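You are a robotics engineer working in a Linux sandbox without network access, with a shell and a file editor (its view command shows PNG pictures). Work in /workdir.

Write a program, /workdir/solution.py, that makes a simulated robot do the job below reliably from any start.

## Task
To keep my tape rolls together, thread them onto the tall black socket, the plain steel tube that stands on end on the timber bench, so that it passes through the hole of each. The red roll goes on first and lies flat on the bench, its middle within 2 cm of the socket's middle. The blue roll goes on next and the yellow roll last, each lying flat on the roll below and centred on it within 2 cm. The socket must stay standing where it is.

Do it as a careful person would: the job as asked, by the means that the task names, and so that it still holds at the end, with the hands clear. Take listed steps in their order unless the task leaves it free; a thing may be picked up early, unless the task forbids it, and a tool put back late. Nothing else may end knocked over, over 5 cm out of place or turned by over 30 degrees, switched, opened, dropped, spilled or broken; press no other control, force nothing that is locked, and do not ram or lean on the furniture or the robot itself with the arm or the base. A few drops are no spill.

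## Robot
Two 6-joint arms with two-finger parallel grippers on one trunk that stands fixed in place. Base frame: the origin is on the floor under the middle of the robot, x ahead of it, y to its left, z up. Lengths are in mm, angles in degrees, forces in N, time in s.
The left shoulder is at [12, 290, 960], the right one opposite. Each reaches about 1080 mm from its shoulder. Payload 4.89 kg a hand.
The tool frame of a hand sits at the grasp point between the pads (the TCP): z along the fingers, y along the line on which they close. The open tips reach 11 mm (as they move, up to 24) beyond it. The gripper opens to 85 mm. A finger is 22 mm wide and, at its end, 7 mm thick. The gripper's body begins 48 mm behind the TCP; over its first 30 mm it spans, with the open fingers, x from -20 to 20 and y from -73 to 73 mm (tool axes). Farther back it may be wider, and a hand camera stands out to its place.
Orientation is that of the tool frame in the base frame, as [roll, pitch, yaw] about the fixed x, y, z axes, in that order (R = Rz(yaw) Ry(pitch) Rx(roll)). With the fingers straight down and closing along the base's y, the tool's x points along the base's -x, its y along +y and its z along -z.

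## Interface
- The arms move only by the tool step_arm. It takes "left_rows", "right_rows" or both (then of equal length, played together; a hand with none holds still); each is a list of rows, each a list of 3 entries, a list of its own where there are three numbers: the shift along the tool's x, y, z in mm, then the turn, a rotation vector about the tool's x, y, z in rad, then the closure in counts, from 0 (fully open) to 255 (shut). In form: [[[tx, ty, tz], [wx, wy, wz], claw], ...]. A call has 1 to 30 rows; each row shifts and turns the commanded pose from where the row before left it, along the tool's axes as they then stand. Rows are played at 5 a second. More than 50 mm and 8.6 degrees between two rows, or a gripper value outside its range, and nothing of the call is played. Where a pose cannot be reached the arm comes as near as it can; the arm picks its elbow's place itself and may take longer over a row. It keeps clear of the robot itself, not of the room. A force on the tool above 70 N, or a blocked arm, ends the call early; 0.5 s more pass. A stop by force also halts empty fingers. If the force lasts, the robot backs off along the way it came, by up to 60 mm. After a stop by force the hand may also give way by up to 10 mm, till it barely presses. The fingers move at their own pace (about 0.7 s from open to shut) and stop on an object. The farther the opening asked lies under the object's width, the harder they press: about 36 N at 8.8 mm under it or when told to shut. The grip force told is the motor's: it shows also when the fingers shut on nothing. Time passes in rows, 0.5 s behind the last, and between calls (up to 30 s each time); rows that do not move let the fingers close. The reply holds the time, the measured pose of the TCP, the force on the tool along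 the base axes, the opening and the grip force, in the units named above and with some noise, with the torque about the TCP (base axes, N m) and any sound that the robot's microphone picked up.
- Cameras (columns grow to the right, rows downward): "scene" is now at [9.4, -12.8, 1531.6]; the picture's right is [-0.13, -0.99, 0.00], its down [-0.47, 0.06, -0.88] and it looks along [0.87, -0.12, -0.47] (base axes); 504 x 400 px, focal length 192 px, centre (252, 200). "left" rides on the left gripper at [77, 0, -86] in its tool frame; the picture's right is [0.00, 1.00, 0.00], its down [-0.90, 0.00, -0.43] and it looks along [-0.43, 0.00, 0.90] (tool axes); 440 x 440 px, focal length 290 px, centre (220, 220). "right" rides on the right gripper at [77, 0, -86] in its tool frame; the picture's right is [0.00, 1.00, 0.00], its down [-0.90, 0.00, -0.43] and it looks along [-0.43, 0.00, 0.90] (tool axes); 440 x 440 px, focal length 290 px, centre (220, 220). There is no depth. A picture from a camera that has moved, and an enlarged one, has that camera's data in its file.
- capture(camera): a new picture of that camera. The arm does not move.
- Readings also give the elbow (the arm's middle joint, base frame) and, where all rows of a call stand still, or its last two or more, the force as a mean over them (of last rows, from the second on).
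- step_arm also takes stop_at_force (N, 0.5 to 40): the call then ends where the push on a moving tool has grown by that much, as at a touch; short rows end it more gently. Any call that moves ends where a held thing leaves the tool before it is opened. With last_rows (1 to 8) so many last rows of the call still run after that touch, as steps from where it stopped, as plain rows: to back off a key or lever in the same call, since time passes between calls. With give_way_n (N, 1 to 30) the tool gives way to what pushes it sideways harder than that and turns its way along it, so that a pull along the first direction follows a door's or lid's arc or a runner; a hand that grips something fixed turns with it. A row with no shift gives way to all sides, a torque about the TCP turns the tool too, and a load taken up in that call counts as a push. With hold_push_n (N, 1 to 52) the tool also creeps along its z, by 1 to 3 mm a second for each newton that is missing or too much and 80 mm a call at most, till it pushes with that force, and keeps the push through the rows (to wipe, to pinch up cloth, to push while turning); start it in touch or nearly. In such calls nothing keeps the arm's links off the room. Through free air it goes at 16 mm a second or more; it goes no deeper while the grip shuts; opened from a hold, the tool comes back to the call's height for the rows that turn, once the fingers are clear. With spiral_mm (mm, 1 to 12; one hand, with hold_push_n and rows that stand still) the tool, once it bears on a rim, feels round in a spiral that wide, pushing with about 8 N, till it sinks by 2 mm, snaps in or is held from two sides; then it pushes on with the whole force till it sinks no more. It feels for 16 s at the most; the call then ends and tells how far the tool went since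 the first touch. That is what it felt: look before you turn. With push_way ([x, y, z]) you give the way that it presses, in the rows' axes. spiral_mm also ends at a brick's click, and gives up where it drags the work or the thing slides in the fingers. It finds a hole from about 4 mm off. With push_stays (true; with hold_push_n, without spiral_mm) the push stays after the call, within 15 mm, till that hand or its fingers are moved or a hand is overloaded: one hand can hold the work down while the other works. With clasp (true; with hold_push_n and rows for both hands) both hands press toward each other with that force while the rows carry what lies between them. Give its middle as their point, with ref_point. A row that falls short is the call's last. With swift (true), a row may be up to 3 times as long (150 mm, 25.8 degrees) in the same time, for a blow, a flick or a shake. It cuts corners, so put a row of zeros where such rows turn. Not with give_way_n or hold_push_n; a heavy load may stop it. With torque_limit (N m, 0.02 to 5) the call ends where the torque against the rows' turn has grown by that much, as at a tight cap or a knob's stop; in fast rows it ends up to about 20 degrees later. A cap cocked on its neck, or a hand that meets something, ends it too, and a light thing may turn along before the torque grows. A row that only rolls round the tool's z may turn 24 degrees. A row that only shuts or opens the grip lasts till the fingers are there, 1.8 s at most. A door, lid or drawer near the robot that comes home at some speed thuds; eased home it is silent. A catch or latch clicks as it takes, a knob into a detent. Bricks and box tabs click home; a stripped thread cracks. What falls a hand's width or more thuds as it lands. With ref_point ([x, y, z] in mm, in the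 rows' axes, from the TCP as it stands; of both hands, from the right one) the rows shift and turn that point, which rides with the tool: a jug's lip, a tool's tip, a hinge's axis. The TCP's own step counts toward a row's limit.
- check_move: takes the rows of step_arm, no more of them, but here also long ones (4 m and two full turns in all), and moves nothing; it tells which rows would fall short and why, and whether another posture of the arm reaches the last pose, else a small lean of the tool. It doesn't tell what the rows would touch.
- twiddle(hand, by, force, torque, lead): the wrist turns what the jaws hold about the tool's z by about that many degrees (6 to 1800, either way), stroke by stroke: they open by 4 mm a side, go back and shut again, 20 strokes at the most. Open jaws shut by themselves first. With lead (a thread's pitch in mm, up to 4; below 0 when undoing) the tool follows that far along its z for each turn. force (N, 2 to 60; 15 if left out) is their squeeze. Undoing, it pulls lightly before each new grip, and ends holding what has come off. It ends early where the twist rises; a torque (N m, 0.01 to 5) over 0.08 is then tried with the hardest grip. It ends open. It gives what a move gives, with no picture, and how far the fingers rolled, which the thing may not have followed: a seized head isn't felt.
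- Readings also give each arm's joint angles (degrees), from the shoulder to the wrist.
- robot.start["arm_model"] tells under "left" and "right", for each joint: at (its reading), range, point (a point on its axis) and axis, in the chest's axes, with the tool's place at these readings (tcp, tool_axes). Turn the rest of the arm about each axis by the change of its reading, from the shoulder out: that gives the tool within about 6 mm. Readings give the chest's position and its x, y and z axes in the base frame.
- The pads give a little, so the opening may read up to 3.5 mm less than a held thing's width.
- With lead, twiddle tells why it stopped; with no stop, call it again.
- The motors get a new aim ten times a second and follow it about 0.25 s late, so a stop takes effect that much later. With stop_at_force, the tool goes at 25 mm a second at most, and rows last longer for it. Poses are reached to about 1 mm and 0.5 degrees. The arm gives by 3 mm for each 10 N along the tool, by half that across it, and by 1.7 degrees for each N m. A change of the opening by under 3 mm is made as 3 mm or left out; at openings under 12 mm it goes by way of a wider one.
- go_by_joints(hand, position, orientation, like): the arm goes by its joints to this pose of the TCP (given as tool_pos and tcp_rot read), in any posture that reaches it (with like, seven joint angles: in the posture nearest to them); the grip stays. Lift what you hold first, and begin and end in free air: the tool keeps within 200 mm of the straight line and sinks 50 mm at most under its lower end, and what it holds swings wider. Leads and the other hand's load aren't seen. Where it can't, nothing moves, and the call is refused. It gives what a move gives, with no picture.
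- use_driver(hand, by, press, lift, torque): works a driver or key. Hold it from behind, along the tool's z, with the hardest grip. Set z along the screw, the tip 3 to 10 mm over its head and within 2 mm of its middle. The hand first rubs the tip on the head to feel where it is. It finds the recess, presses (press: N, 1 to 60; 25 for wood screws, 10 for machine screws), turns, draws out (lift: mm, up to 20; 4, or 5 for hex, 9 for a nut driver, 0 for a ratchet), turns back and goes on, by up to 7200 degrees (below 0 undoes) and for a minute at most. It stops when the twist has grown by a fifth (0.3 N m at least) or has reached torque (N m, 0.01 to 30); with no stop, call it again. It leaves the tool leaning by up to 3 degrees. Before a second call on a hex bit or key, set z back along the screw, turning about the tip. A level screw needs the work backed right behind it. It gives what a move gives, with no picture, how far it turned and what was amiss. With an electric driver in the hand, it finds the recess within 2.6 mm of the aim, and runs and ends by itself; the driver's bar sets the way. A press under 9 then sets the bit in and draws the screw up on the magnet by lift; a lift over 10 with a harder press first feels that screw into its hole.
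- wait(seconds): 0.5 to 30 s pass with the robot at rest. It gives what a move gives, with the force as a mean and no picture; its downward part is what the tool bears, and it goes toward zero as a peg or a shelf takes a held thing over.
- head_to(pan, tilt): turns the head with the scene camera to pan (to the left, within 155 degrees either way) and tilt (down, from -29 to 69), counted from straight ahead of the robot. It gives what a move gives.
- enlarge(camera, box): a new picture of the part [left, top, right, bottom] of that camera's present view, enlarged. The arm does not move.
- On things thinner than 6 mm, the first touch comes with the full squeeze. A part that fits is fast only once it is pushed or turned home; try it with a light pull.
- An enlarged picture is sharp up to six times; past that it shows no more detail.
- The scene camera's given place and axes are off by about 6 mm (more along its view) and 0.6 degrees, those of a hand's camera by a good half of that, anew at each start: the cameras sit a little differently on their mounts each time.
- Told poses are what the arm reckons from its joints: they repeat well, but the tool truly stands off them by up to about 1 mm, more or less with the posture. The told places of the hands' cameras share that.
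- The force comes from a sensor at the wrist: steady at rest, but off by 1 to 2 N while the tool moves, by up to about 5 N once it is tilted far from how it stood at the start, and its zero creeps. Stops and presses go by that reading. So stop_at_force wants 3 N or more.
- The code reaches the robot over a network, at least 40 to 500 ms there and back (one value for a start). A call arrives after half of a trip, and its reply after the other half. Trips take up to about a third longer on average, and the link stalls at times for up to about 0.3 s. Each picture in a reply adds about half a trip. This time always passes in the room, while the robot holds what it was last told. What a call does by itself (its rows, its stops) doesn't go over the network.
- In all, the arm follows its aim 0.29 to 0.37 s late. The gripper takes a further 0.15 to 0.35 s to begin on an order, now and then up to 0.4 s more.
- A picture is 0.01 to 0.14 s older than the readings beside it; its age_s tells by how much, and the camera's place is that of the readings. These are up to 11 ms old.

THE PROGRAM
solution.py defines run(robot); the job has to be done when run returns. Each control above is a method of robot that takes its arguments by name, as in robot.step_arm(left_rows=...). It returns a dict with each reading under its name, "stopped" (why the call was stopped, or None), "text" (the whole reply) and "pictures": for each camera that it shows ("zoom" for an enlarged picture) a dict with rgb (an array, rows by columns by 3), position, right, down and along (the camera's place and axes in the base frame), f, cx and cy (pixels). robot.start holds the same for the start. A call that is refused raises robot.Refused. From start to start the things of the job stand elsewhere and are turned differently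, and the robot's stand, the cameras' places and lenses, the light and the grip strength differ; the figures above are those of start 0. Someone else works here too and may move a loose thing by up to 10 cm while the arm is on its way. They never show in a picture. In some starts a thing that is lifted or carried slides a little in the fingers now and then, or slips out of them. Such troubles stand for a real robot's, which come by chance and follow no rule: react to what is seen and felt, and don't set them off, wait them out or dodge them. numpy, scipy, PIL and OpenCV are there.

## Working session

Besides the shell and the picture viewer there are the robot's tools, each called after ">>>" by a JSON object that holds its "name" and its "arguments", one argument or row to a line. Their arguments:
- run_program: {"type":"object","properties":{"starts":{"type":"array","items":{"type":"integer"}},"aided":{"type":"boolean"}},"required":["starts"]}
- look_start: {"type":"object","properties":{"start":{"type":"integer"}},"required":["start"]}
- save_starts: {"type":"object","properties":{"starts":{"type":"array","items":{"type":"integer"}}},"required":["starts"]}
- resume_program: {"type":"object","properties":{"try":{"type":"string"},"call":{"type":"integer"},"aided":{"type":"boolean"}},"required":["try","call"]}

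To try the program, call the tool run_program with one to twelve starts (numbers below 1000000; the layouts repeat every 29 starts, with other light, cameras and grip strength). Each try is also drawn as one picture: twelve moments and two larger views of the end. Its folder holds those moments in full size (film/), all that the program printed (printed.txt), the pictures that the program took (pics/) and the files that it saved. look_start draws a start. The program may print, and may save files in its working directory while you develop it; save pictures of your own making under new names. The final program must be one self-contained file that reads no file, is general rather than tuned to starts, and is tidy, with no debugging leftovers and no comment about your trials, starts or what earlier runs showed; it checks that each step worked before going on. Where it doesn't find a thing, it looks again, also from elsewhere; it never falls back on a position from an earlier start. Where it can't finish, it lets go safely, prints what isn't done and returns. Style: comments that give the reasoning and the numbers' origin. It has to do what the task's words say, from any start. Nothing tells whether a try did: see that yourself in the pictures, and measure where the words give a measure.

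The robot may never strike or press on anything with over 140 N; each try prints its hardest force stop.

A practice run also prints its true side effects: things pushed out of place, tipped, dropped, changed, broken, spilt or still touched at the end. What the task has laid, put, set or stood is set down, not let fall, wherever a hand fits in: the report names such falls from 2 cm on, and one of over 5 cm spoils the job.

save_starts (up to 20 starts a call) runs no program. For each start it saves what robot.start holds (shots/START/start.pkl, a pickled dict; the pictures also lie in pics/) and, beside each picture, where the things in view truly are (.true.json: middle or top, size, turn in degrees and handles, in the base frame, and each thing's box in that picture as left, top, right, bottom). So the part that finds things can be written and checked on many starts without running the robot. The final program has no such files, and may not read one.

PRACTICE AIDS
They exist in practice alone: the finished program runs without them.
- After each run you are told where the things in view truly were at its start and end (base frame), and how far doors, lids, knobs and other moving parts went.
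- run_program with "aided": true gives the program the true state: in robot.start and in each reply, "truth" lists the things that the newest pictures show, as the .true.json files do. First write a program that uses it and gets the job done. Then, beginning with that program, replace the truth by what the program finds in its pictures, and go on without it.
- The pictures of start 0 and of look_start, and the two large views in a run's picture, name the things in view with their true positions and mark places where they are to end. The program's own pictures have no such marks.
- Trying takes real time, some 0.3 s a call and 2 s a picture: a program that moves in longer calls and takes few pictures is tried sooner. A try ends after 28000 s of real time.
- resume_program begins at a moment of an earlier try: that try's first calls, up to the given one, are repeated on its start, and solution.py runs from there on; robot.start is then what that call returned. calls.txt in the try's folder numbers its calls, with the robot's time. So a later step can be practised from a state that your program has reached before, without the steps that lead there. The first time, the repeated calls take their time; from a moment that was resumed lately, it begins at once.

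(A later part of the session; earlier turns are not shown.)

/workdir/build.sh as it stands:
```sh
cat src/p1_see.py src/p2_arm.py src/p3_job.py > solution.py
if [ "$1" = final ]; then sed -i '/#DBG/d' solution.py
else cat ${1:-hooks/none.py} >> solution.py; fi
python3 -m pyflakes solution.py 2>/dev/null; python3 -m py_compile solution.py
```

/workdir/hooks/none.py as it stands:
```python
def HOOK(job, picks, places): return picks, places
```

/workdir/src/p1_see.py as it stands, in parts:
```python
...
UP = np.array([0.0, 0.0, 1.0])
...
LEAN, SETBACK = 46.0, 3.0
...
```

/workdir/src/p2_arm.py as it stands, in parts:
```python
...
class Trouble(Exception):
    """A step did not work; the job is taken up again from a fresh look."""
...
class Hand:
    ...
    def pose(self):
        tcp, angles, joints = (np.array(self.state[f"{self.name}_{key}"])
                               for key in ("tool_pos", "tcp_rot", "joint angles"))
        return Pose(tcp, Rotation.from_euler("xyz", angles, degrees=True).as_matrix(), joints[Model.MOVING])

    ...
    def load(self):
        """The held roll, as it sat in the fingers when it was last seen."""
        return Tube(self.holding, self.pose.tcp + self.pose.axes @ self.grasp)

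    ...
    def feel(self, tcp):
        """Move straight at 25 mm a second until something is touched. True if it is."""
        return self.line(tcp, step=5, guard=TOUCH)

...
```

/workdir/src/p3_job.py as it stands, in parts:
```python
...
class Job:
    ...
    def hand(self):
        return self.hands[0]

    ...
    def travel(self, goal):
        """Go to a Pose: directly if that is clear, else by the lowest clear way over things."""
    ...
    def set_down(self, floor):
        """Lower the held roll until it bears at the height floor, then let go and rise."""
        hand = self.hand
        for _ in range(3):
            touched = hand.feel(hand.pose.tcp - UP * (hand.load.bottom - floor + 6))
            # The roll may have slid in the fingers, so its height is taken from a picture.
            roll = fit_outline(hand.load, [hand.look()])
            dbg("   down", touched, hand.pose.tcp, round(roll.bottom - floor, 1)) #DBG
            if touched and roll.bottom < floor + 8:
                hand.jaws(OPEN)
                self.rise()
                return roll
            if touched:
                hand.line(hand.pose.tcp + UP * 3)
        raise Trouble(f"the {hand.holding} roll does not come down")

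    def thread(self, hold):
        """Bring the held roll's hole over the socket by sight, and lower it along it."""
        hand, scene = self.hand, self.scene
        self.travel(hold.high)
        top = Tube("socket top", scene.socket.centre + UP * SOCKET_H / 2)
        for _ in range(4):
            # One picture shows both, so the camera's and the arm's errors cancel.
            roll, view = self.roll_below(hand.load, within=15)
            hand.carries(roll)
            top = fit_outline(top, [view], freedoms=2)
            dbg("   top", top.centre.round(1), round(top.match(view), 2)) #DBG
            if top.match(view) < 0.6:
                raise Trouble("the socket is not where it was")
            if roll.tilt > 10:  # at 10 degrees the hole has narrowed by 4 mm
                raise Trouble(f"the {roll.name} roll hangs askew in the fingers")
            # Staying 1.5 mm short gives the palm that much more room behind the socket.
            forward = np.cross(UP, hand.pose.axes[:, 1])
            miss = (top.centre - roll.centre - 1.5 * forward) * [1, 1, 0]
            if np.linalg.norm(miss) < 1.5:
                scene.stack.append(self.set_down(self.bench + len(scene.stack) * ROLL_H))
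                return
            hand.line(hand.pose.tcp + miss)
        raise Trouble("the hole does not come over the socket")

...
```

View /workdir/v/s.png

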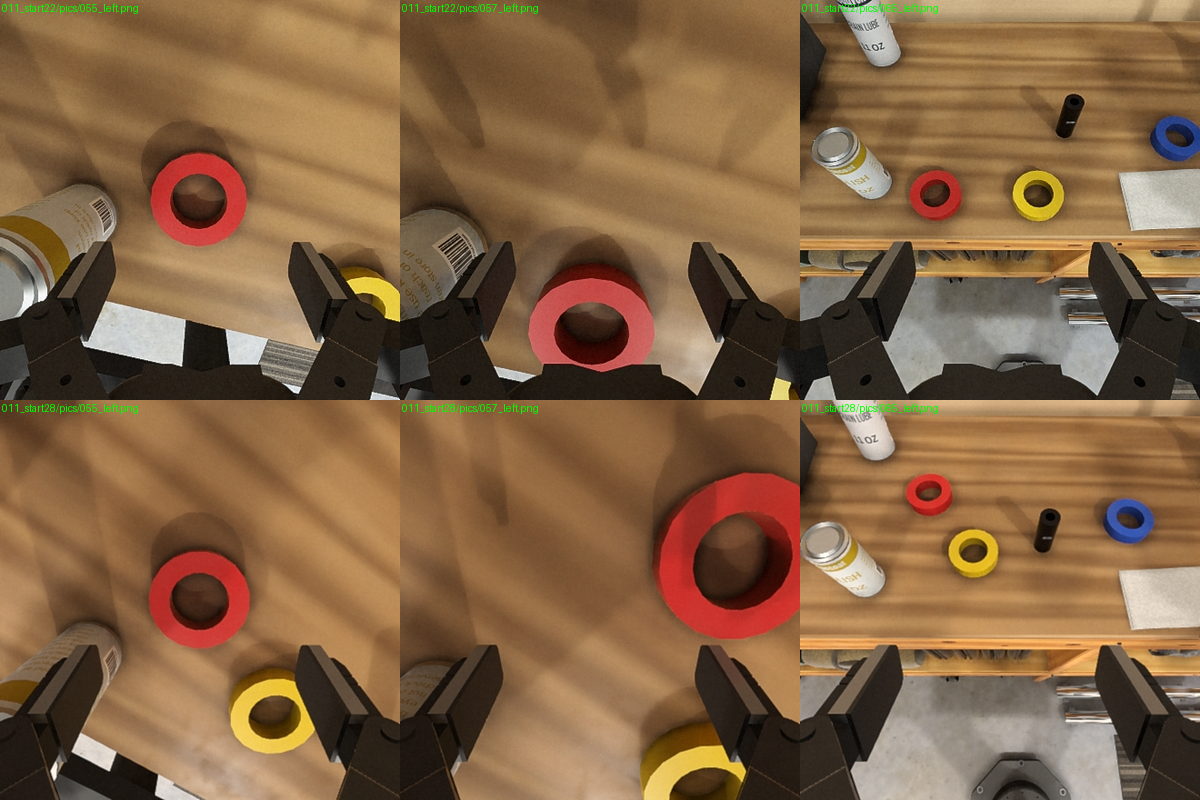

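```bash
cd /workdir && python3 - <<'EOF'
p='src/p3_job.py'; s=open(p).read()
s=s.replace('''        for _ in range(3):
            touched = hand.feel(hand.pose.tcp - UP * (hand.load.bottom - floor + 6))
''','''        for _ in range(4):
            # The floor is known to about 4 mm; if no touch is felt, each round goes deeper.
            touched = hand.feel(hand.pose.tcp - UP * (max(0, hand.load.bottom - floor) + 6))
''')
open(p,'w').write(s)
EOF
cat > hooks/paths.py <<'EOF'
# red: steep picks only, twice; blue: a Trouble over the socket; then blue is "blocked" by yellow
N = {"steep": 0, "trouble": 0, "block": 0}
def HOOK(job, picks, places):
    n = len(job.scene.stack)
    if n == 0 and N["steep"] < 1:
        steep = {w: h for w, h in picks.items() if w.lean != LEAN}
        low = min(w.lean for w in steep)
        return {w: h for w, h in steep.items() if w.lean == low}, places
    if n == 1 and N["trouble"] and not N["block"]:
        N["block"] = 1
        return {}, places
    return picks, places
_thread, _aside = Job.thread, Job.set_aside
def thread(self, hold):
    if len(self.scene.stack) == 1 and not N["trouble"]:
        N["trouble"] = 1
        self.travel(hold.high)
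        raise Trouble("test")
    _thread(self, hold)
def aside(self, onward=None):
    _aside(self, onward)
    N["steep"] = 1
Job.thread, Job.set_aside = thread, aside
EOF
sh build.sh hooks/paths.py
```

```text
(no output)
```

>>> {"name": "run_program", "arguments": {
  "starts": [14,32,27]
}}

```text
start 14: the program ran to its end; ended at 461 s after 249 calls; force stops 0; side effects: none; picture: runs/012_start14/film.png
truly, at the start (base frame, mm): tape roll middle [758.0, 156.0, 1080.0], turned 92.0 degrees; tape roll middle [820.0, -70.0, 1080.0], turned -90.0 degrees; tape roll middle [700.0, 50.0, 1080.0], turned -90.0 degrees; impact socket middle [808.0, 25.0, 1107.0], turned -90.0 degrees; shop rag middle [694.0, -150.0, 1071.0], its own corners [[641.0, -51.0, 1071.0], [649.0, -250.0, 1071.0], [654.0, -252.0, 1073.0], [642.0, -54.0, 1074.0]], 52% lying open
truly, at the end (base frame, mm): tape roll middle [758.0, 157.0, 1080.0], turned 92.0 degrees; tape roll middle [820.0, -70.0, 1080.0], turned -90.0 degrees; tape roll middle [700.0, 50.0, 1080.0], turned -90.0 degrees; impact socket middle [808.0, 25.0, 1107.0], turned -90.0 degrees; polish tin middle [720.0, 360.0, 1130.0], turned -90.0 degrees; wax tin middle [730.0, 520.0, 1135.0], turned -90.0 degrees; screwdriver middle [680.0, -670.0, 1085.0], turned -90.0 degrees; screwdriver middle [680.0, -930.0, 1085.0], turned -90.0 degrees
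the red roll is not where it was
the red roll is not where it was
the red roll is not where it was
the red roll is not where it was
the red roll is not where it was
the red roll is not where it was
the red roll is not where it was
the red roll is not where it was
the red roll is not where it was
the red roll is not where it was
the red roll is not where it was
the red roll is not where it was
the red roll is not where it was
the red roll is not where it was
the red roll is not where it was
the red roll is not where it was
Not done: these rolls were not seen on the socket: red, blue, yellow

start 32: the program ran to its end; ended at 586 s after 286 calls; force stops 0; side effects: none; picture: runs/012_start32/film.png
truly, at the start (base frame, mm): tape roll middle [684.0, 117.0, 1079.0], turned 44.0 degrees; tape roll middle [808.0, -279.0, 1080.0], turned -95.0 degrees; tape roll middle [651.0, -75.0, 1080.0], turned 180.0 degrees; impact socket middle [908.0, -98.0, 1107.0], turned -90.0 degrees; polish tin middle [670.0, 260.0, 1130.0], turned -90.0 degrees; shop rag middle [644.0, -250.0, 1071.0], its own corners [[591.0, -151.0, 1071.0], [599.0, -350.0, 1071.0], [604.0, -352.0, 1073.0], [592.0, -154.0, 1074.0]], 52% lying open
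truly, at the end (base frame, mm): tape roll middle [681.0, 124.0, 1080.0], turned 46.0 degrees; tape roll middle [808.0, -279.0, 1080.0], turned -95.0 degrees; tape roll middle [651.0, -75.0, 1080.0], turned 180.0 degrees; impact socket middle [908.0, -98.0, 1107.0], turned -90.0 degrees; shop rag middle [644.0, -250.0, 1071.0], its own corners [[591.0, -151.0, 1071.0], [599.0, -350.0, 1071.0], [604.0, -352.0, 1073.0], [592.0, -154.0, 1074.0]], 52% lying open; hardware pack middle [720.0, -450.0, 1125.0], turned -76.0 degrees; funnel middle [670.0, 550.0, 1140.0], turned -90.0 degrees
the red roll is not where it was
the red roll is not where it was
the red roll is not where it was
the red roll is not where it was
the red roll is not where it was
the red roll is not where it was
the red roll is not where it was
the red roll is not where it was
the red roll is not where it was
the red roll is not where it was
the red roll is not where it was
the red roll is not where it was
the red roll is not where it was
the red roll is not where it was
the red roll is not where it was
the red roll is not where it was
Not done: these rolls were not seen on the socket: red, blue, yellow

start 27: the program ran to its end; ended at 431 s after 222 calls; force stops 0; side effects: none; picture: runs/012_start27/film.png
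truly, at the start (base frame, mm): tape roll middle [740.0, 271.0, 1080.0], turned 94.0 degrees; tape roll middle [767.0, -78.0, 1080.0], turned -44.0 degrees; tape roll middle [621.0, 131.0, 1080.0], turned 70.0 degrees; impact socket middle [745.0, 43.0, 1107.0], turned -90.0 degrees; polish tin middle [670.0, 360.0, 1130.0], turned -90.0 degrees; shop rag middle [644.0, -150.0, 1071.0], its own corners [[591.0, -51.0, 1071.0], [599.0, -250.0, 1071.0], [604.0, -252.0, 1073.0], [592.0, -54.0, 1074.0]], 52% lying open; wax tin middle [680.0, 520.0, 1135.0], turned -90.0 degrees
truly, at the end (base frame, mm): tape roll middle [821.0, 306.0, 1080.0], turned 94.0 degrees; tape roll middle [767.0, -78.0, 1080.0], turned -44.0 degrees; tape roll middle [621.0, 131.0, 1080.0], turned 70.0 degrees; impact socket middle [745.0, 43.0, 1107.0], turned -90.0 degrees; polish tin middle [670.0, 360.0, 1130.0], turned -90.0 degrees; wax tin middle [680.0, 520.0, 1135.0], turned -90.0 degrees; screwdriver middle [630.0, -670.0, 1085.0], turned -90.0 degrees; screwdriver middle [630.0, -930.0, 1085.0], turned -90.0 degrees; black chest third drawer middle [798.0, -790.0, 1305.0], slid to 0.0 (shut 0.0, open 213.0); black chest fourth drawer middle [801.0, -790.0, 1377.0], slid to 0.0 (shut 0.0, open 213.0); black chest top drawer middle [802.0, -790.0, 1436.0], slid to 0.0 (shut 0.0, open 213.0); black chest second drawer middle [796.0, -790.0, 1220.0], slid to 0.0 (shut 0.0, open 213.0)
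truly, parts that move: tackle box lid latch turns from 0 (shut) to 70 (open) degrees: 0 at the start, 0 to 0 on the way, 0 at the end; black chest third drawer slides from 0 (shut) to 213 (open) mm: 0 at the start, 0 to 0 on the way, 0 at the end; black chest fourth drawer slides from 0 (shut) to 213 (open) mm: 0 at the start, 0 to 0 on the way, 0 at the end; black chest top drawer slides from 0 (shut) to 213 (open) mm: 0 at the start, 0 to 0 on the way, 0 at the end; black chest second drawer slides from 0 (shut) to 213 (open) mm: 0 at the start, 0 to 0 on the way, 0 at the end; tackle box top drawer slides from 0 (shut) to 134 (open) mm: 0 at the start, 0 to 0 on the way, 0 at the end; tackle box second drawer slides from 0 (shut) to 134 (open) mm: 0 at the start, 0 to 0 on the way, 0 at the end; tackle box bottom drawer slides from 0 (shut) to 134 (open) mm: 0 at the start, 0 to 0 on the way, 0 at the end
the red roll is not where it was
the red roll is not where it was
the red roll is not where it was
the red roll is not where it was
the red roll is not where it was
the red roll is not where it was
the red roll is not where it was
the red roll is not where it was
the red roll is not where it was
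the red roll is not where it was
the red roll is not where it was
the red roll is not where it was
the red roll is not where it was
the red roll is not where it was
the red roll is not where it was
the red roll is not where it was
Not done: these rolls were not seen on the socket: red, blue, yellow
```

```bash
cd /workdir && ls && cat build.sh && wc -l src/* && cat src/p1_see.py
```

```text
__pycache__
armfit.py
build.sh
col.py
evalclear.py
hooks
kin.py
logs.py
mot.py
moved.py
pics
runs
sheet.py
shots
show.py
solution.py
src
src_v1
start0
stats.py
t1.py
t2.py
t3.py
t4.py
t5.py
t6.py
t7.py
t8.py
t9.py
v
cat src/p1_see.py src/p2_arm.py src/p3_job.py > solution.py
if [ "$1" = final ]; then sed -i '/#DBG/d' solution.py
else cat ${1:-hooks/none.py} >> solution.py; fi
python3 -m pyflakes solution.py 2>/dev/null; python3 -m py_compile solution.py
  414 src/p1_see.py
  217 src/p2_arm.py
  383 src/p3_job.py
 1014 total
from contextlib import contextmanager
from itertools import pairwise, product
from typing import NamedTuple

import cv2
import numpy as np
from scipy import ndimage
from scipy.optimize import least_squares
from scipy.spatial.transform import Rotation

def dbg(*a): open("dbg.txt", "a").write(" ".join(str(np.round(x, 1).tolist()) if isinstance(x, (np.ndarray, float)) else str(x) for x in a) + "\n") #DBG
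ORDER = ("red", "blue", "yellow")
UP = np.array([0.0, 0.0, 1.0])

# Sizes of the things in mm, as measured on them.
ROLL_R, HOLE_R, ROLL_H = 39.6, 23.7, 19.0
SOCKET_R, SOCKET_H = 15.5, 75.0

# The hand, from its data sheet (tool axes, mm): the open pads' inner faces, their
# half width, and how far the tips reach beyond the TCP.
PAD_Y, PAD_X, TIP_Z = 42.6, 11.0, 11.0
FINGER_ROW = 250  # the open fingers cover the hand camera's picture from about row 255 down

# The grip. An upright hand would bring its palm (48 mm behind the TCP) down on the
# socket. Leaning by 46 degrees, with the TCP 3 mm short of the roll's middle, the
# palm's edge stays 24 mm from that middle, and the wrist 45 mm above the bench.
LEAN, SETBACK = 46.0, 3.0
LEANS = (LEAN, 28.0, 10.0)  # the steeper ones only fetch a roll from close behind something tall
GRIP_HEIGHT = 18.5    # of the TCP: the tips' corners hang 17 mm under it on a roll
CARRY_HEIGHT = 122.0  # of the TCP: the roll's underside passes 28 mm over the socket
OPEN, GRIP = 0, 66    # counts; 66 asks for 63 mm, over 8.8 mm under a roll: the full squeeze
TOUCH = 4.0           # N; the moving sensor is off by up to 2 N
TIGHT, ROOMY = 3.0, 30.0  # mm of clearance: the least that is used, and plenty
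ROUNDS = 16  # three rolls and the last look take four; the rest is for troubles

# Places of the TCP for looks over the bench, before its edge and at the height at which
# the hands start. From there the camera covers the bench's whole depth.
LOOK_HEIGHT = 1350.0
STATIONS = [(500, -290), (500, -100), (500, 90), (500, 280)]
SPARE_STATIONS = [(440, -460), (420, -200), (540, 0), (400, 190), (420, 380)]
PARKING = (380, -700)

# The part of the room that is searched and mapped: all that the right hand reaches ahead.
MAP_X, MAP_Y, MAP_HEIGHT, CELL = (480, 1080), (-700, 700), 330, 6.0


# ---------------------------------------------------------------- pictures

class View:
    """A hand camera picture with its geometry and its pixels sorted by colour."""

    def __init__(self, picture):
        self.rgb = np.asarray(picture["rgb"], np.float32)
        self.axes = np.array([picture["right"], picture["down"], picture["along"]], float)
        self.told = np.array(picture["position"], float)
        self.place = self.told
        self.f = picture["f"]
        self.middle = np.array([picture["cx"], picture["cy"]]) - 0.5  # as an array index

        # Log ratios of the channels, counted from the bench's wood, depend neither on the
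        # light's strength nor on the camera's colour cast. Each limit below lies about
        # half way between the wood (0, 0) and the thing's own colour: red (1.0, -0.3),
        # blue (-0.7, -1.1), yellow (-0.1, 1.1); the orange carton has a above 0.06.
        log = np.log(cv2.GaussianBlur(self.rgb, (0, 0), 0.8) + 6)
        a, b, light = log[..., 0] - log[..., 1], log[..., 1] - log[..., 2], log.max(2)
        brown = (a > 0.08) & (a < 0.6) & (b > 0.2) & (b < 0.9) & (light > np.log(60))
        if brown.any():
            a, b, light = (c - np.median(c[brown]) for c in (a, b, light))
        masks = {
            "red": (a > 0.5) & (b < 0.3),
            "blue": (b < -0.7) & (a < -0.28),
            "yellow": (b > 0.5) & (a < 0.06),
            "wood": (a > -0.1) & (a < 0.14) & (b > -0.18) & (b < 0.28) & (light > -1.2),
            "pale": (light > -0.8) & (a < -0.05) & (b > -0.7) & (b < -0.22),
            # The socket's side mirrors the wood; only its top face is a neutral black.
            "socket": (light < -1.1) & (a < 0.3) & (b > -0.7) & (b < 0.4),
            "socket top": (light < -1.1) & (a < 0.0) & (b > -0.7) & (b < -0.15),
        }
        self.masks = {}
        for name, mask in masks.items():
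            # Opening drops the thin seams where two other colours blend into this one.
            mask = cv2.morphologyEx(mask.astype(np.uint8), cv2.MORPH_OPEN, np.ones((3, 3)))
            self.masks[name] = cv2.morphologyEx(mask, cv2.MORPH_CLOSE, np.ones((3, 3)))

    def correct(self, mount):
        """Put the camera where it truly sits; mount is in the camera's own axes."""
        self.place = self.told + mount @ self.axes

    def project(self, points):
        local = (points - self.place) @ self.axes.T
        return self.middle + self.f * local[..., :2] / np.maximum(local[..., 2:], 1.0)

    def rays(self, pixels):
        """Directions through pixels, scaled to a depth of 1."""
        return (pixels - self.middle) / self.f @ self.axes[:2] + self.axes[2]

    def sample(self, mask, points):
        """For each point: is it in the picture above the fingers, and is the mask set there?"""
        u, v = np.moveaxis(np.rint(self.project(points)).astype(int), -1, 0)
        rows, columns = mask.shape
        seen = (u >= 0) & (u < columns) & (v >= 0) & (v < FINGER_ROW)
        return seen, seen & (mask[v.clip(0, rows - 1), u.clip(0, columns - 1)] > 0)


def mount_error(views, pose):
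    """How far the camera sits off its told place, from where it shows the open pads.

    The told place is off by 3 to 4 mm, more than the 2.6 mm that a roll leaves to each
    pad. pose is the hand's for the last view. The pads stay put in the picture
    and are dark, so they stand out in the brightest of several views.
    """
    view = views[-1]
    bright = np.max([v.rgb.max(2) for v in views], axis=0)
    slope = ndimage.gaussian_filter(bright, 1.0, order=(0, 1))
    marks = []  # (side, the two ends of a pad's edge, rows and columns where it was seen)

    def columns(ends, rows, mount):
        local = (ends - view.told) @ view.axes.T - mount
        (u0, v0), (u1, v1) = view.middle + view.f * local[:, :2] / local[:, 2:]
        return u0 + (u1 - u0) * (rows - v0) / (v1 - v0)

    mount = np.zeros(3)
    for reach in (22, 5):  # px to each side: first 8 mm of error, then what is left of it
        marks = []
        for side in (-1, 1):
            # The tip's edge and the lower edge of each pad, short of the rounded corner.
            for edge in ([(8, TIP_Z), (-4, TIP_Z)], [(-PAD_X, 3), (-PAD_X, -18)]):
                ends = pose.tcp + np.array([(x, side * PAD_Y, z) for x, z in edge]) @ pose.axes.T
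                top, bottom = view.project(ends - mount @ view.axes)[:, 1]
                rows = np.arange(int(top), int(bottom))
                offsets = np.arange(-reach, reach + 0.1, 0.25)
                scan = columns(ends, rows, mount)[:, None] + offsets
                drop = -side * ndimage.map_coordinates(
                    slope, [np.broadcast_to(rows[:, None], scan.shape), scan], order=3)
                marks.append((ends, rows, scan[np.arange(len(rows)), drop.argmax(1)]))
        fit = least_squares(lambda m: np.concatenate([columns(e, r, m) - u for e, r, u in marks]),
                            mount, loss="soft_l1", f_scale=0.5)
        mount = fit.x
    return mount, np.mean(abs(fit.fun) < 1.5)


# ---------------------------------------------------------------- finding the things

TURN = np.linspace(0, 2 * np.pi, 64, endpoint=False)
CIRCLE = np.column_stack([np.cos(TURN), np.sin(TURN)])


def heading(azimuth):
    return np.array([np.cos(np.radians(azimuth)), np.sin(np.radians(azimuth)), 0.0])


def lattice(xs, ys, zs):
    return np.stack(np.meshgrid(xs, ys, zs, indexing="ij"), -1)


def outside(pixels, corners):
    """Signed distance of pixels from the convex hull of corners (inside: below 0)."""
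    return (pixels @ CIRCLE.T - (corners @ CIRCLE.T).max(0)).max(1)


class Tube:
    """A roll, the socket or the socket's top face: a round body with a middle and an axis."""

    def __init__(self, name, centre, axis=UP):
        self.name, self.centre, self.axis = name, np.array(centre, float), axis
        self.radius = ROLL_R if name in ORDER else SOCKET_R
        self.height = {"socket": SOCKET_H, "socket top": 0.0}.get(name, ROLL_H)
        self.across = np.linalg.svd(axis[None])[2][1:]

    @property
    def tilt(self):
        return np.degrees(np.arccos(min(1.0, abs(self.axis[2]))))

    @property
    def bottom(self):
        return self.rims(self.radius)[..., 2].min()

    def moved(self, change):
        """Shifted by change[:3] and tipped by change[3:5], both in mm at the rim."""
        axis = self.axis + change[3:5] @ self.across / self.radius
        return Tube(self.name, self.centre + change[:3], axis / np.linalg.norm(axis))

    def rims(self, radius):
        """The circles of that radius on the lower and on the upper face."""
        ends = self.centre + np.outer([-0.5, 0.5], self.axis * self.height)
        return ends[:, None] + radius * CIRCLE @ self.across

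    def corners(self, view):
        return view.project(self.rims(self.radius)).reshape(-1, 2)

    def distance(self, points):
        """Signed distance of points from the body, its hole counted as filled."""
        along = (points - self.centre) @ self.axis
        out = np.linalg.norm((points - self.centre) @ self.across.T, axis=-1) - self.radius
        over = abs(along) - self.height / 2
        return np.where((out > 0) & (over > 0), np.hypot(out, over), np.maximum(out, over))

    def match(self, view):
        """Overlap (0 to 1) of the expected silhouette with the pixels of its colour nearby."""
        corners = self.corners(view)
        low, high = corners.min(0), corners.max(0)
        fringe = 0.15 * (high - low).min()
        pixels = np.rint(np.linspace(low - fringe, high + fringe, 40)).astype(int)
        pixels = np.stack(np.meshgrid(*pixels.T), -1).reshape(-1, 2)
        gap = outside(pixels, corners)
        mask = view.masks[self.name]
        seen = ((pixels >= 0) & (pixels < mask.shape[::-1])).all(1)
        coloured = seen & (mask[pixels[:, 1] * seen, pixels[:, 0] * seen] > 0) & (gap < fringe)
        body = gap < 0
        if self.name in ORDER:
            # The hole's wall loses its colour at a grazing view, so it counts neither way.
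            lower, upper = (outside(pixels, rim) < 0 for rim in view.project(self.rims(HOLE_R)))
            wall = upper & ~lower
            body, coloured = body & ~upper, coloured & ~wall
        return (body & coloured).sum() / max(1, (body | coloured).sum())


def outline(mask):
    """Points between set and unset pixels, as (column, row)."""
    v, u = np.nonzero(mask[:, 1:] != mask[:, :-1])
    w, x = np.nonzero(mask[1:] != mask[:-1])
    return np.vstack([np.column_stack([u + 0.5, v]), np.column_stack([x, w + 0.5])])


def fit_outline(tube, views, freedoms=3):
    """Move a tube so that its silhouette lies on the edges of its colour in all the views.

    freedoms: 2 shifts it on the level, 3 also in height, 5 also tips it.
    """
    def posed(x):
        return tube.moved(np.append(x[1:], np.zeros(5 - freedoms)))

    def misses(x, sets):
        # x[0]: blur makes a patch of colour a little too fat or too thin.
        guess = posed(x)
        gaps = [outside(points, guess.corners(view)) - x[0] for view, points in sets]
        return np.append(np.concatenate(gaps), 2 * x[0])

    x = np.zeros(1 + freedoms)
    outlines = [outline(view.masks[tube.name]) for view in views]
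    for band in (10.0, 4.0, 2.0):  # mm; edges farther off belong to something else
        sets = []
        for view, points in zip(views, outlines):
            width = 1 + band * view.f / np.linalg.norm(tube.centre - view.place)
            near = points[abs(outside(points, posed(x).corners(view))) < width]
            if len(near) > 20:
                sets.append((view, near[::1 + len(near) // 300]))
        if sets:
            x = least_squares(misses, x, args=(sets,), loss="cauchy", f_scale=band / 3, max_nfev=25).x
    return posed(x)


def fit_rims(roll, view):
    """From close above: place and tilt of a roll by the two rims of its upper face.

    Perspective sets a tilted ring's two circles off centre, by about 4 px for 10 degrees.
    """
    paint = view.rgb @ {"red": (1, -1, 0), "blue": (-1, 0, 1), "yellow": (0, 1, -1)}[roll.name]
    paint = ndimage.gaussian_filter(paint, 1.0)
    for reach in (7, 3):  # px to each side of where the rim is expected
        offsets = np.arange(-reach, reach + 0.1, 0.25)
        rims = []
        for radius, away in ((ROLL_R, 1), (HOLE_R, -1)):
            rim = view.project(roll.rims(radius)[1])
            out = away * (rim - rim.mean(0))
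            out /= np.linalg.norm(out, axis=1, keepdims=True)
            scan = rim[:, None] + offsets[:, None] * out[:, None]
            drop = -np.gradient(ndimage.map_coordinates(paint, [scan[..., 1], scan[..., 0]], mode="nearest"), axis=1)
            k = drop.argmax(1)
            clear = (k > 0) & (k < len(offsets) - 1) & (drop.max(1) > 0.3 * np.median(drop.max(1)))
            rims.append((radius, scan[np.arange(len(k)), k][clear]))

        def misses(x):
            guess = roll.moved(x)
            return np.concatenate([outside(points, view.project(guess.rims(r)[1])) for r, points in rims] + [x[3:] / 10])

        roll = roll.moved(least_squares(misses, np.zeros(5), loss="cauchy", f_scale=0.7, max_nfev=25).x)
    return roll


def find_roll(name, views, bench=None, up_to=SOCKET_H):
    """The roll of that colour that fits the views best; None if nothing fits well."""
    def support(tube):
        return sum(tube.match(view) for view in views)

    found = []
    for view in views:
        count, labels, stats, _ = cv2.connectedComponentsWithStats(view.masks[name])
        for k in range(1, count):
            if stats[k, cv2.CC_STAT_AREA] < 250:  # a fifth of a roll at 500 mm
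                continue
            # A ring's longest extent is its diameter: that gives the range to within a
            # sixth, and the other views settle it.
            patch = np.argwhere(labels == k)[:, ::-1].astype(np.float32)
            pixel, radius = cv2.minEnclosingCircle(patch)
            ray = view.rays(np.array(pixel)) * ROLL_R * view.f / radius
            roll = max((Tube(name, view.place + ray * scale) for scale in np.linspace(0.85, 1.15, 11)), key=support)
            roll = fit_outline(roll, [other for other in views if roll.match(other) > 0.35])
            # A whole roll scores 0.85 or more, one that the socket partly hides 0.7.
            scores = sorted(roll.match(other) for other in views)[-2:]
            height = 0 if bench is None else roll.bottom - bench
            if scores[-1] > 0.6 and scores[0] > 0.45 and -20 < height < up_to:
                found.append(roll)
    return max(found, key=support, default=None)


def bench_height(views):
    """The height at which most of the rolls lie; None if no roll is seen."""
    bottoms = [roll.bottom for name in ORDER if (roll := find_roll(name, views))]
    return float(np.median(bottoms)) if bottoms else None


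def find_socket(views, bench):
    """The bare socket: where most views show a slim black post with light on both sides."""
    places = lattice(np.arange(*MAP_X, 5.0), np.arange(*MAP_Y, 5.0), [bench]).reshape(-1, 1, 3)
    axis = places + np.outer(np.linspace(5, SOCKET_H - 2, 5), UP)
    votes = np.zeros(len(places))
    for view in views:
        side = np.cross(axis - view.place, UP)
        side /= np.linalg.norm(side, axis=-1, keepdims=True) + 1e-9
        dark = [view.sample(view.masks["socket"], axis + side * SOCKET_R * k)[1].mean(1)
                for k in (-1.6, -0.6, 0.6, 1.6)]
        votes += np.clip(np.minimum(dark[1], dark[2]) - np.maximum(dark[0], dark[3]), 0, None)
    guess = Tube("socket", places[votes.argmax(), 0] + UP * SOCKET_H / 2)
    showing = [v for v in views if guess.match(v) > 0.4]
    if len(showing) < 2:
        return None
    guess = fit_outline(guess, showing, freedoms=2)
    return guess if max(guess.match(v) for v in showing) > 0.65 else None


def socket_in(roll, views, bench):
    """The socket, if its top face shows over this roll's hole in at least two views."""
    play = np.arange(-9, 9.1, 1.5)  # the hole leaves 8 mm to each side
    places = lattice(roll.centre[0] + play, roll.centre[1] + play, [bench + SOCKET_H]).reshape(-1, 1, 3)
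    rim = Tube("socket top", np.zeros(3)).rims(SOCKET_R)[0]
    scores = []
    for view in views:
        # The shaft is black as well, but only at the top does the black end on the far side.
        far = rim[rim @ (roll.centre - view.place) > 0]
        face, beyond = (view.sample(view.masks["socket"], places + k * far)[1].mean(1)
                        for k in (0.7, 1.4))
        scores.append(face - beyond)
    total = np.sum(scores, axis=0)
    if sum(score[total.argmax()] > 0.6 for score in scores) < 2:
        return None
    return Tube("socket", places[total > 0.9 * total.max(), 0].mean(0) - UP * SOCKET_H / 2)


# ---------------------------------------------------------------- what stands in the way

def flat_cloth(view, views, bench):
    """Mask of the pale patches that lie flat, such as a rag.

    Laid onto the bench's plane, the outline of a flat thing is the same from another
    place too; of a pale tin only the foot, about a quarter of its outline, agrees.
    """
    cloth = np.zeros_like(view.masks["pale"])
    contours, _ = cv2.findContours(view.masks["pale"][:FINGER_ROW], cv2.RETR_EXTERNAL, cv2.CHAIN_APPROX_NONE)
    for contour in contours:
        pixels = contour[:, 0]
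        pixels = pixels[((pixels > 0) & (pixels < [cloth.shape[1] - 1, FINGER_ROW - 1])).all(1)]
        if len(pixels) < 60:
            continue
        rays = view.rays(pixels)
        points = view.place + rays * (bench + 2 - view.place[2]) / rays[:, 2:]
        for other in views:
            if np.linalg.norm(other.place - view.place) > 150:
                edge = cv2.morphologyEx(other.masks["pale"], cv2.MORPH_GRADIENT, np.ones((9, 9)))
                seen, agrees = other.sample(edge, points)
                if seen.mean() > 0.5 and agrees.sum() > 0.8 * seen.sum():
                    cv2.fillPoly(cloth, [contour], 1)
    return cv2.dilate(cloth, np.ones((9, 9)))


class Clutter:
    """Distances to whatever else stands on the bench.

    Space through which some view shows bare wood is free. What is left, where it stands
    on the bench without a gap, is taken as solid; so is all that no view covers.
    """

    def __init__(self, views, bench, known):
        xs, ys = np.arange(*MAP_X, CELL), np.arange(*MAP_Y, CELL)
        zs = bench + np.arange(CELL / 2, MAP_HEIGHT, CELL)
        self.origin = np.array([xs[0], ys[0], zs[0]])
        grid = lattice(xs, ys, zs)
        free, bare = np.zeros(grid.shape[:3], bool), np.zeros(grid.shape[:2], bool)
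        for view in views:
            ground = view.masks["wood"].copy()
            for tube in known:  # these are reckoned with by their exact shape
                if tube.match(view) > 0.3:
                    hull = cv2.convexHull(np.rint(tube.corners(view)).astype(np.int32))
                    cv2.fillConvexPoly(ground, hull, 1)
                    cv2.polylines(ground, [hull], True, 1, 7)  # with its blurred edge and shadow
            bare |= view.sample(ground, grid[:, :, 0])[1]
            free |= view.sample(ground | flat_cloth(view, views, bench), grid)[1]

        # The bench begins where its wood does; rays nearer than that meet the floor.
        before = xs < xs[int(np.median(bare.argmax(0)[bare.any(0)]))] + 3 * CELL
        free[before], bare[before] = True, False
        # Places 30 mm apart where a whole roll would lie on bare wood.
        roomy = CELL * ndimage.distance_transform_edt(bare) > ROLL_R + 10
        self.spots = grid[::5, ::5, 0][roomy[::5, ::5]] - UP * CELL / 2

        gap = free[:, :, :-2] & free[:, :, 1:-1] & free[:, :, 2:]
        self.levels = np.where(gap.any(2), gap.argmax(2), len(zs))
        solid = np.arange(len(zs)) < self.levels[..., None]
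        self.field = CELL * np.where(solid, 0.5 - ndimage.distance_transform_edt(solid),
                                     ndimage.distance_transform_edt(~solid) - 0.5)

    def distance(self, points):
        cells = (points - self.origin) / CELL
        return ndimage.map_coordinates(self.field, cells.T, order=1, mode="nearest")
```

```bash
cd /workdir && cat src/p2_arm.py
```

```text
# ---------------------------------------------------------------- the arms

def turn(vector):
    return cv2.Rodrigues(np.asarray(vector, float))[0]


def turn_between(first, second):
    """Rotation vector from one set of axes to another, in the first one's axes."""
    return Rotation.from_matrix(first.T @ second).as_rotvec()


def leaning(azimuth, lean=LEAN):
    """Tool axes: fingers down and forward along the azimuth, closing level, camera on top."""
    sine, cosine = np.sin(np.radians(lean)), np.cos(np.radians(lean))
    x, z = heading(azimuth) * cosine + UP * sine, heading(azimuth) * sine - UP * cosine
    return np.column_stack([x, np.cross(z, x), z])


# Points on the open hand's skin in tool axes. The data sheet gives the tips and the body;
# in between, the fingers widen as the hand camera shows them (z, outer y, half width).
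FINGER = ((11, 50, 11), (0, 50, 11), (-3, 60, 11), (-14, 60, 11), (-26, 66, 14), (-37, 73, 14))
SKIN = np.vstack([lattice([-x, x], [-y, -PAD_Y, PAD_Y, y], [z]).reshape(-1, 3) for z, y, x in FINGER]
                 + [lattice([-20, 20], np.linspace(-73, 73, 13), [-48, -63, -78]).reshape(-1, 3)])


class Pose(NamedTuple):
    """A pose of the TCP with the joint angles that reach it."""
    tcp: np.ndarray
    axes: np.ndarray
    joints: np.ndarray

    @property
    def side(self):
        """With the camera on top, the last joint stands near one of its two ends, so the
        hand points outward (-1) or inward (+1) of the arm's plane, never straight on."""
        return np.sign(self.joints[5])


class Model:
    """Kinematics and shape of an arm. The two are mirror images with like readings."""

    MOVING = [0, 1, 3, 4, 5, 6]  # the third of the seven readings belongs to no joint

    def __init__(self, start, name):
        model = start["arm_model"][name]
        chest, origin = np.array(start["chest axes"]).T, np.array(start["chest position"])
        self.rest, self.range, points, axes = (
            np.array(model[key])[self.MOVING] for key in ("at", "range", "point", "axis"))
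        self.points, self.axes = points @ chest.T + origin, axes @ chest.T
        self.axes /= np.linalg.norm(self.axes, axis=1, keepdims=True)
        self.tcp = chest @ model["tcp"] + origin
        self.tool = Rotation.from_matrix(chest @ np.array(model["tool_axes"]).T).as_matrix()

    def forward(self, joints):
        """The TCP, the tool axes, and a point on each joint's axis with its direction."""
        rotation, shift, points, axes = np.eye(3), np.zeros(3), [], []
        for point, axis, angle in zip(self.points, self.axes, np.radians(joints - self.rest)):
            points.append(rotation @ point + shift)
            axes.append(rotation @ axis)
            rotation = rotation @ turn(axis * angle)
            shift = points[-1] - rotation @ point
        return rotation @ self.tcp + shift, rotation @ self.tool, np.array(points), np.array(axes)

    def solve(self, tcp, axes):
        """The elbow-up Pose for this TCP, or None where a joint would be near its end."""
        joints = np.array([20.0, 30, 90, 160, 90, -180])  # hand leaning forward over the bench
        for _ in range(40):
            at, tool, points, directions = self.forward(joints)
            miss = np.r_[tcp - at, 300 * tool @ turn_between(tool, axes)]  # 1 rad counts as 300 mm
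            if np.linalg.norm(miss) < 0.3:
                joints[5] = (joints[5] + 180) % 360 - 180
                spare = np.minimum(joints - self.range[:, 0], self.range[:, 1] - joints)
                # A stretched elbow and a flat wrist are singular: keep off both.
                usable = spare.min() > 5 and spare[2] > 12 and 25 < joints[4] < 155
                return Pose(tcp, axes, joints) if usable else None
            slope = np.vstack([np.cross(directions, at - points).T, 300 * directions.T])
            step = np.degrees(np.linalg.solve(slope.T @ slope + 25 * np.eye(6), slope.T @ miss))
            joints += step * min(1, 20 / abs(step).max())
        return None

    def at_height(self, pose, height):
        """The Pose straight above or under this one, if the wrist keeps its side."""
        other = self.solve(np.append(pose.tcp[:2], height), pose.axes)
        return other if other and other.side == pose.side else None

    def shape(self, joints, skin):
        """Middles and radii of balls that cover the hand, the wrist and the forearm."""
        tcp, tool, (_, _, elbow, first, second, _), _ = self.forward(joints)
        third = tcp - 242 * tool[:, 2]  # where the last two axes cross
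        balls = [tcp + skin @ tool.T, [tcp + tool @ [77, 0, -96]]]
        # The housings are 44 mm in radius in the head camera and end 74 mm past a crossing.
        for start, end in ((tcp - 105 * tool[:, 2], third), (third, second), (second, first), (elbow, first)):
            length = np.linalg.norm(end - start)
            balls.append(np.linspace(start, end + 30 * (end - start) / length, int(length / 25) + 3))
        balls = np.vstack(balls)
        radii = np.full(len(balls), 44.0)
        radii[:len(skin)], radii[len(skin)] = 0.0, 28.0  # the skin's points; the camera's case
        return balls, radii


class Trouble(Exception):
    """A step did not work; the job is taken up again from a fresh look."""


@contextmanager
def attempt():
    """Report a Trouble and go on."""
    try:
        yield
    except Trouble as trouble:
        print(trouble)


class Hand:
    """One arm with its gripper and its camera."""

    def __init__(self, robot, name):
        self.robot, self.name, self.state = robot, name, robot.start
        self.model = Model(robot.start, name)
        self.inward = 1 if name == "right" else -1  # along y
        self.claw, self.mount = OPEN, None
        self.holding = self.grasp = None  # the held roll's name, and its middle in tool axes

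    @property
    def pose(self):
        tcp, angles, joints = (np.array(self.state[f"{self.name}_{key}"])
                               for key in ("tool_pos", "tcp_rot", "joint angles"))
        return Pose(tcp, Rotation.from_euler("xyz", angles, degrees=True).as_matrix(), joints[Model.MOVING])

    @property
    def roll_between_pads(self):
        # A roll reads 79 to 80 mm across; empty jaws go on to the 63 mm that GRIP asks.
        return 71 < self.state[f"{self.name}_width"] < 83

    @property
    def load(self):
        """The held roll, as it sat in the fingers when it was last seen."""
        return Tube(self.holding, self.pose.tcp + self.pose.axes @ self.grasp)

    def carries(self, roll):
        self.holding, self.grasp = roll.name, (roll.centre - self.pose.tcp) @ self.pose.axes

    def shape(self, joints):
        skin = SKIN
        if self.holding:
            rim = Tube(self.holding, np.zeros(3)).rims(ROLL_R)[0, ::4]
            skin = np.vstack([skin, self.grasp + rim @ self.pose.axes])
        return self.model.shape(joints, skin)

    def station(self, x, y, side=-1):
        """A Pose at the height for looks, turned as little from straight ahead as may be."""
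        for azimuth in sorted(range(-88, 89, 4), key=abs):
            pose = self.model.solve(np.array([x, y * self.inward, LOOK_HEIGHT]), leaning(azimuth))
            if pose and pose.side == side:
                return pose
        raise Trouble("the arm cannot reach a place for a look")

    def play(self, poses, guard=None):
        """Go through (tcp, axes) poses, one a row. True if a touch ended a guarded move."""
        tcp, axes, rows = self.pose.tcp, self.pose.axes, []
        for next_tcp, next_axes in poses:
            rows.append([((next_tcp - tcp) @ axes).tolist(), turn_between(axes, next_axes).tolist(), self.claw])
            tcp, axes = next_tcp, next_axes
        # The arm follows 0.3 s late: two still rows let it settle for a picture.
        rows += [[[0, 0, 0], [0, 0, 0], self.claw]] * 2
        options = {"stop_at_force": guard} if guard else {}
        for first in range(0, len(rows), 30):
            try:
                self.state = self.robot.step_arm(**{f"{self.name}_rows": rows[first:first + 30]}, **options)
            except self.robot.Refused as refusal:
                raise Trouble(f"a move was refused: {refusal}") from None
            stopped = self.state["stopped"]
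            if self.holding and (not self.roll_between_pads or "left the tool" in (stopped or "")):
                dbg("slip", stopped, self.state[f"{self.name}_width"], self.pose.tcp) #DBG
                lost, self.holding = self.holding, None
                raise Trouble(f"the {lost} roll slipped out of the fingers")
            if stopped and guard:
                return True
            if stopped:
                raise Trouble(f"the arm was stopped: {stopped}")
        if np.linalg.norm(self.pose.tcp - tcp) > 5:
            raise Trouble("the arm fell short of its aim")
        return False

    def line(self, tcp, step=30.0, guard=None):
        """Move straight without turning, by at most step mm a row."""
        now = self.pose
        count = int(np.linalg.norm(tcp - now.tcp) / step) + 1
        return self.play([(p, now.axes) for p in np.linspace(now.tcp, tcp, count + 1)[1:]], guard)

    def feel(self, tcp):
        """Move straight at 25 mm a second until something is touched. True if it is."""
        return self.line(tcp, step=5, guard=TOUCH)

    def swing(self, route):
        """Go through Poses evenly in the joints, which keeps each joint within its range."""
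        step = 30 if self.holding else 42  # mm a row, and 7 degrees; the limits are 50 and 8.6
        poses = []
        for last, goal in pairwise([self.pose, *route]):
            fine = [self.model.forward(q)[:2] for q in np.linspace(last.joints, goal.joints, 21)]
            shift = max(np.linalg.norm(b[0] - a[0]) for a, b in pairwise(fine))
            angle = max(np.linalg.norm(turn_between(a[1], b[1])) for a, b in pairwise(fine))
            count = int(20 * max(shift / step, np.degrees(angle) / 7)) + 1
            poses += [self.model.forward(q)[:2] for q in np.linspace(last.joints, goal.joints, count + 1)[1:]]
        self.play(poses)

    def jaws(self, claw):
        self.claw, self.holding = claw, None
        self.play([self.pose[:2]] * 3)  # they may start 0.75 s late

    def look(self):
        view = View(self.robot.capture(camera=self.name)["pictures"][self.name])
        if self.mount is not None:
            view.correct(self.mount)
        return view
```

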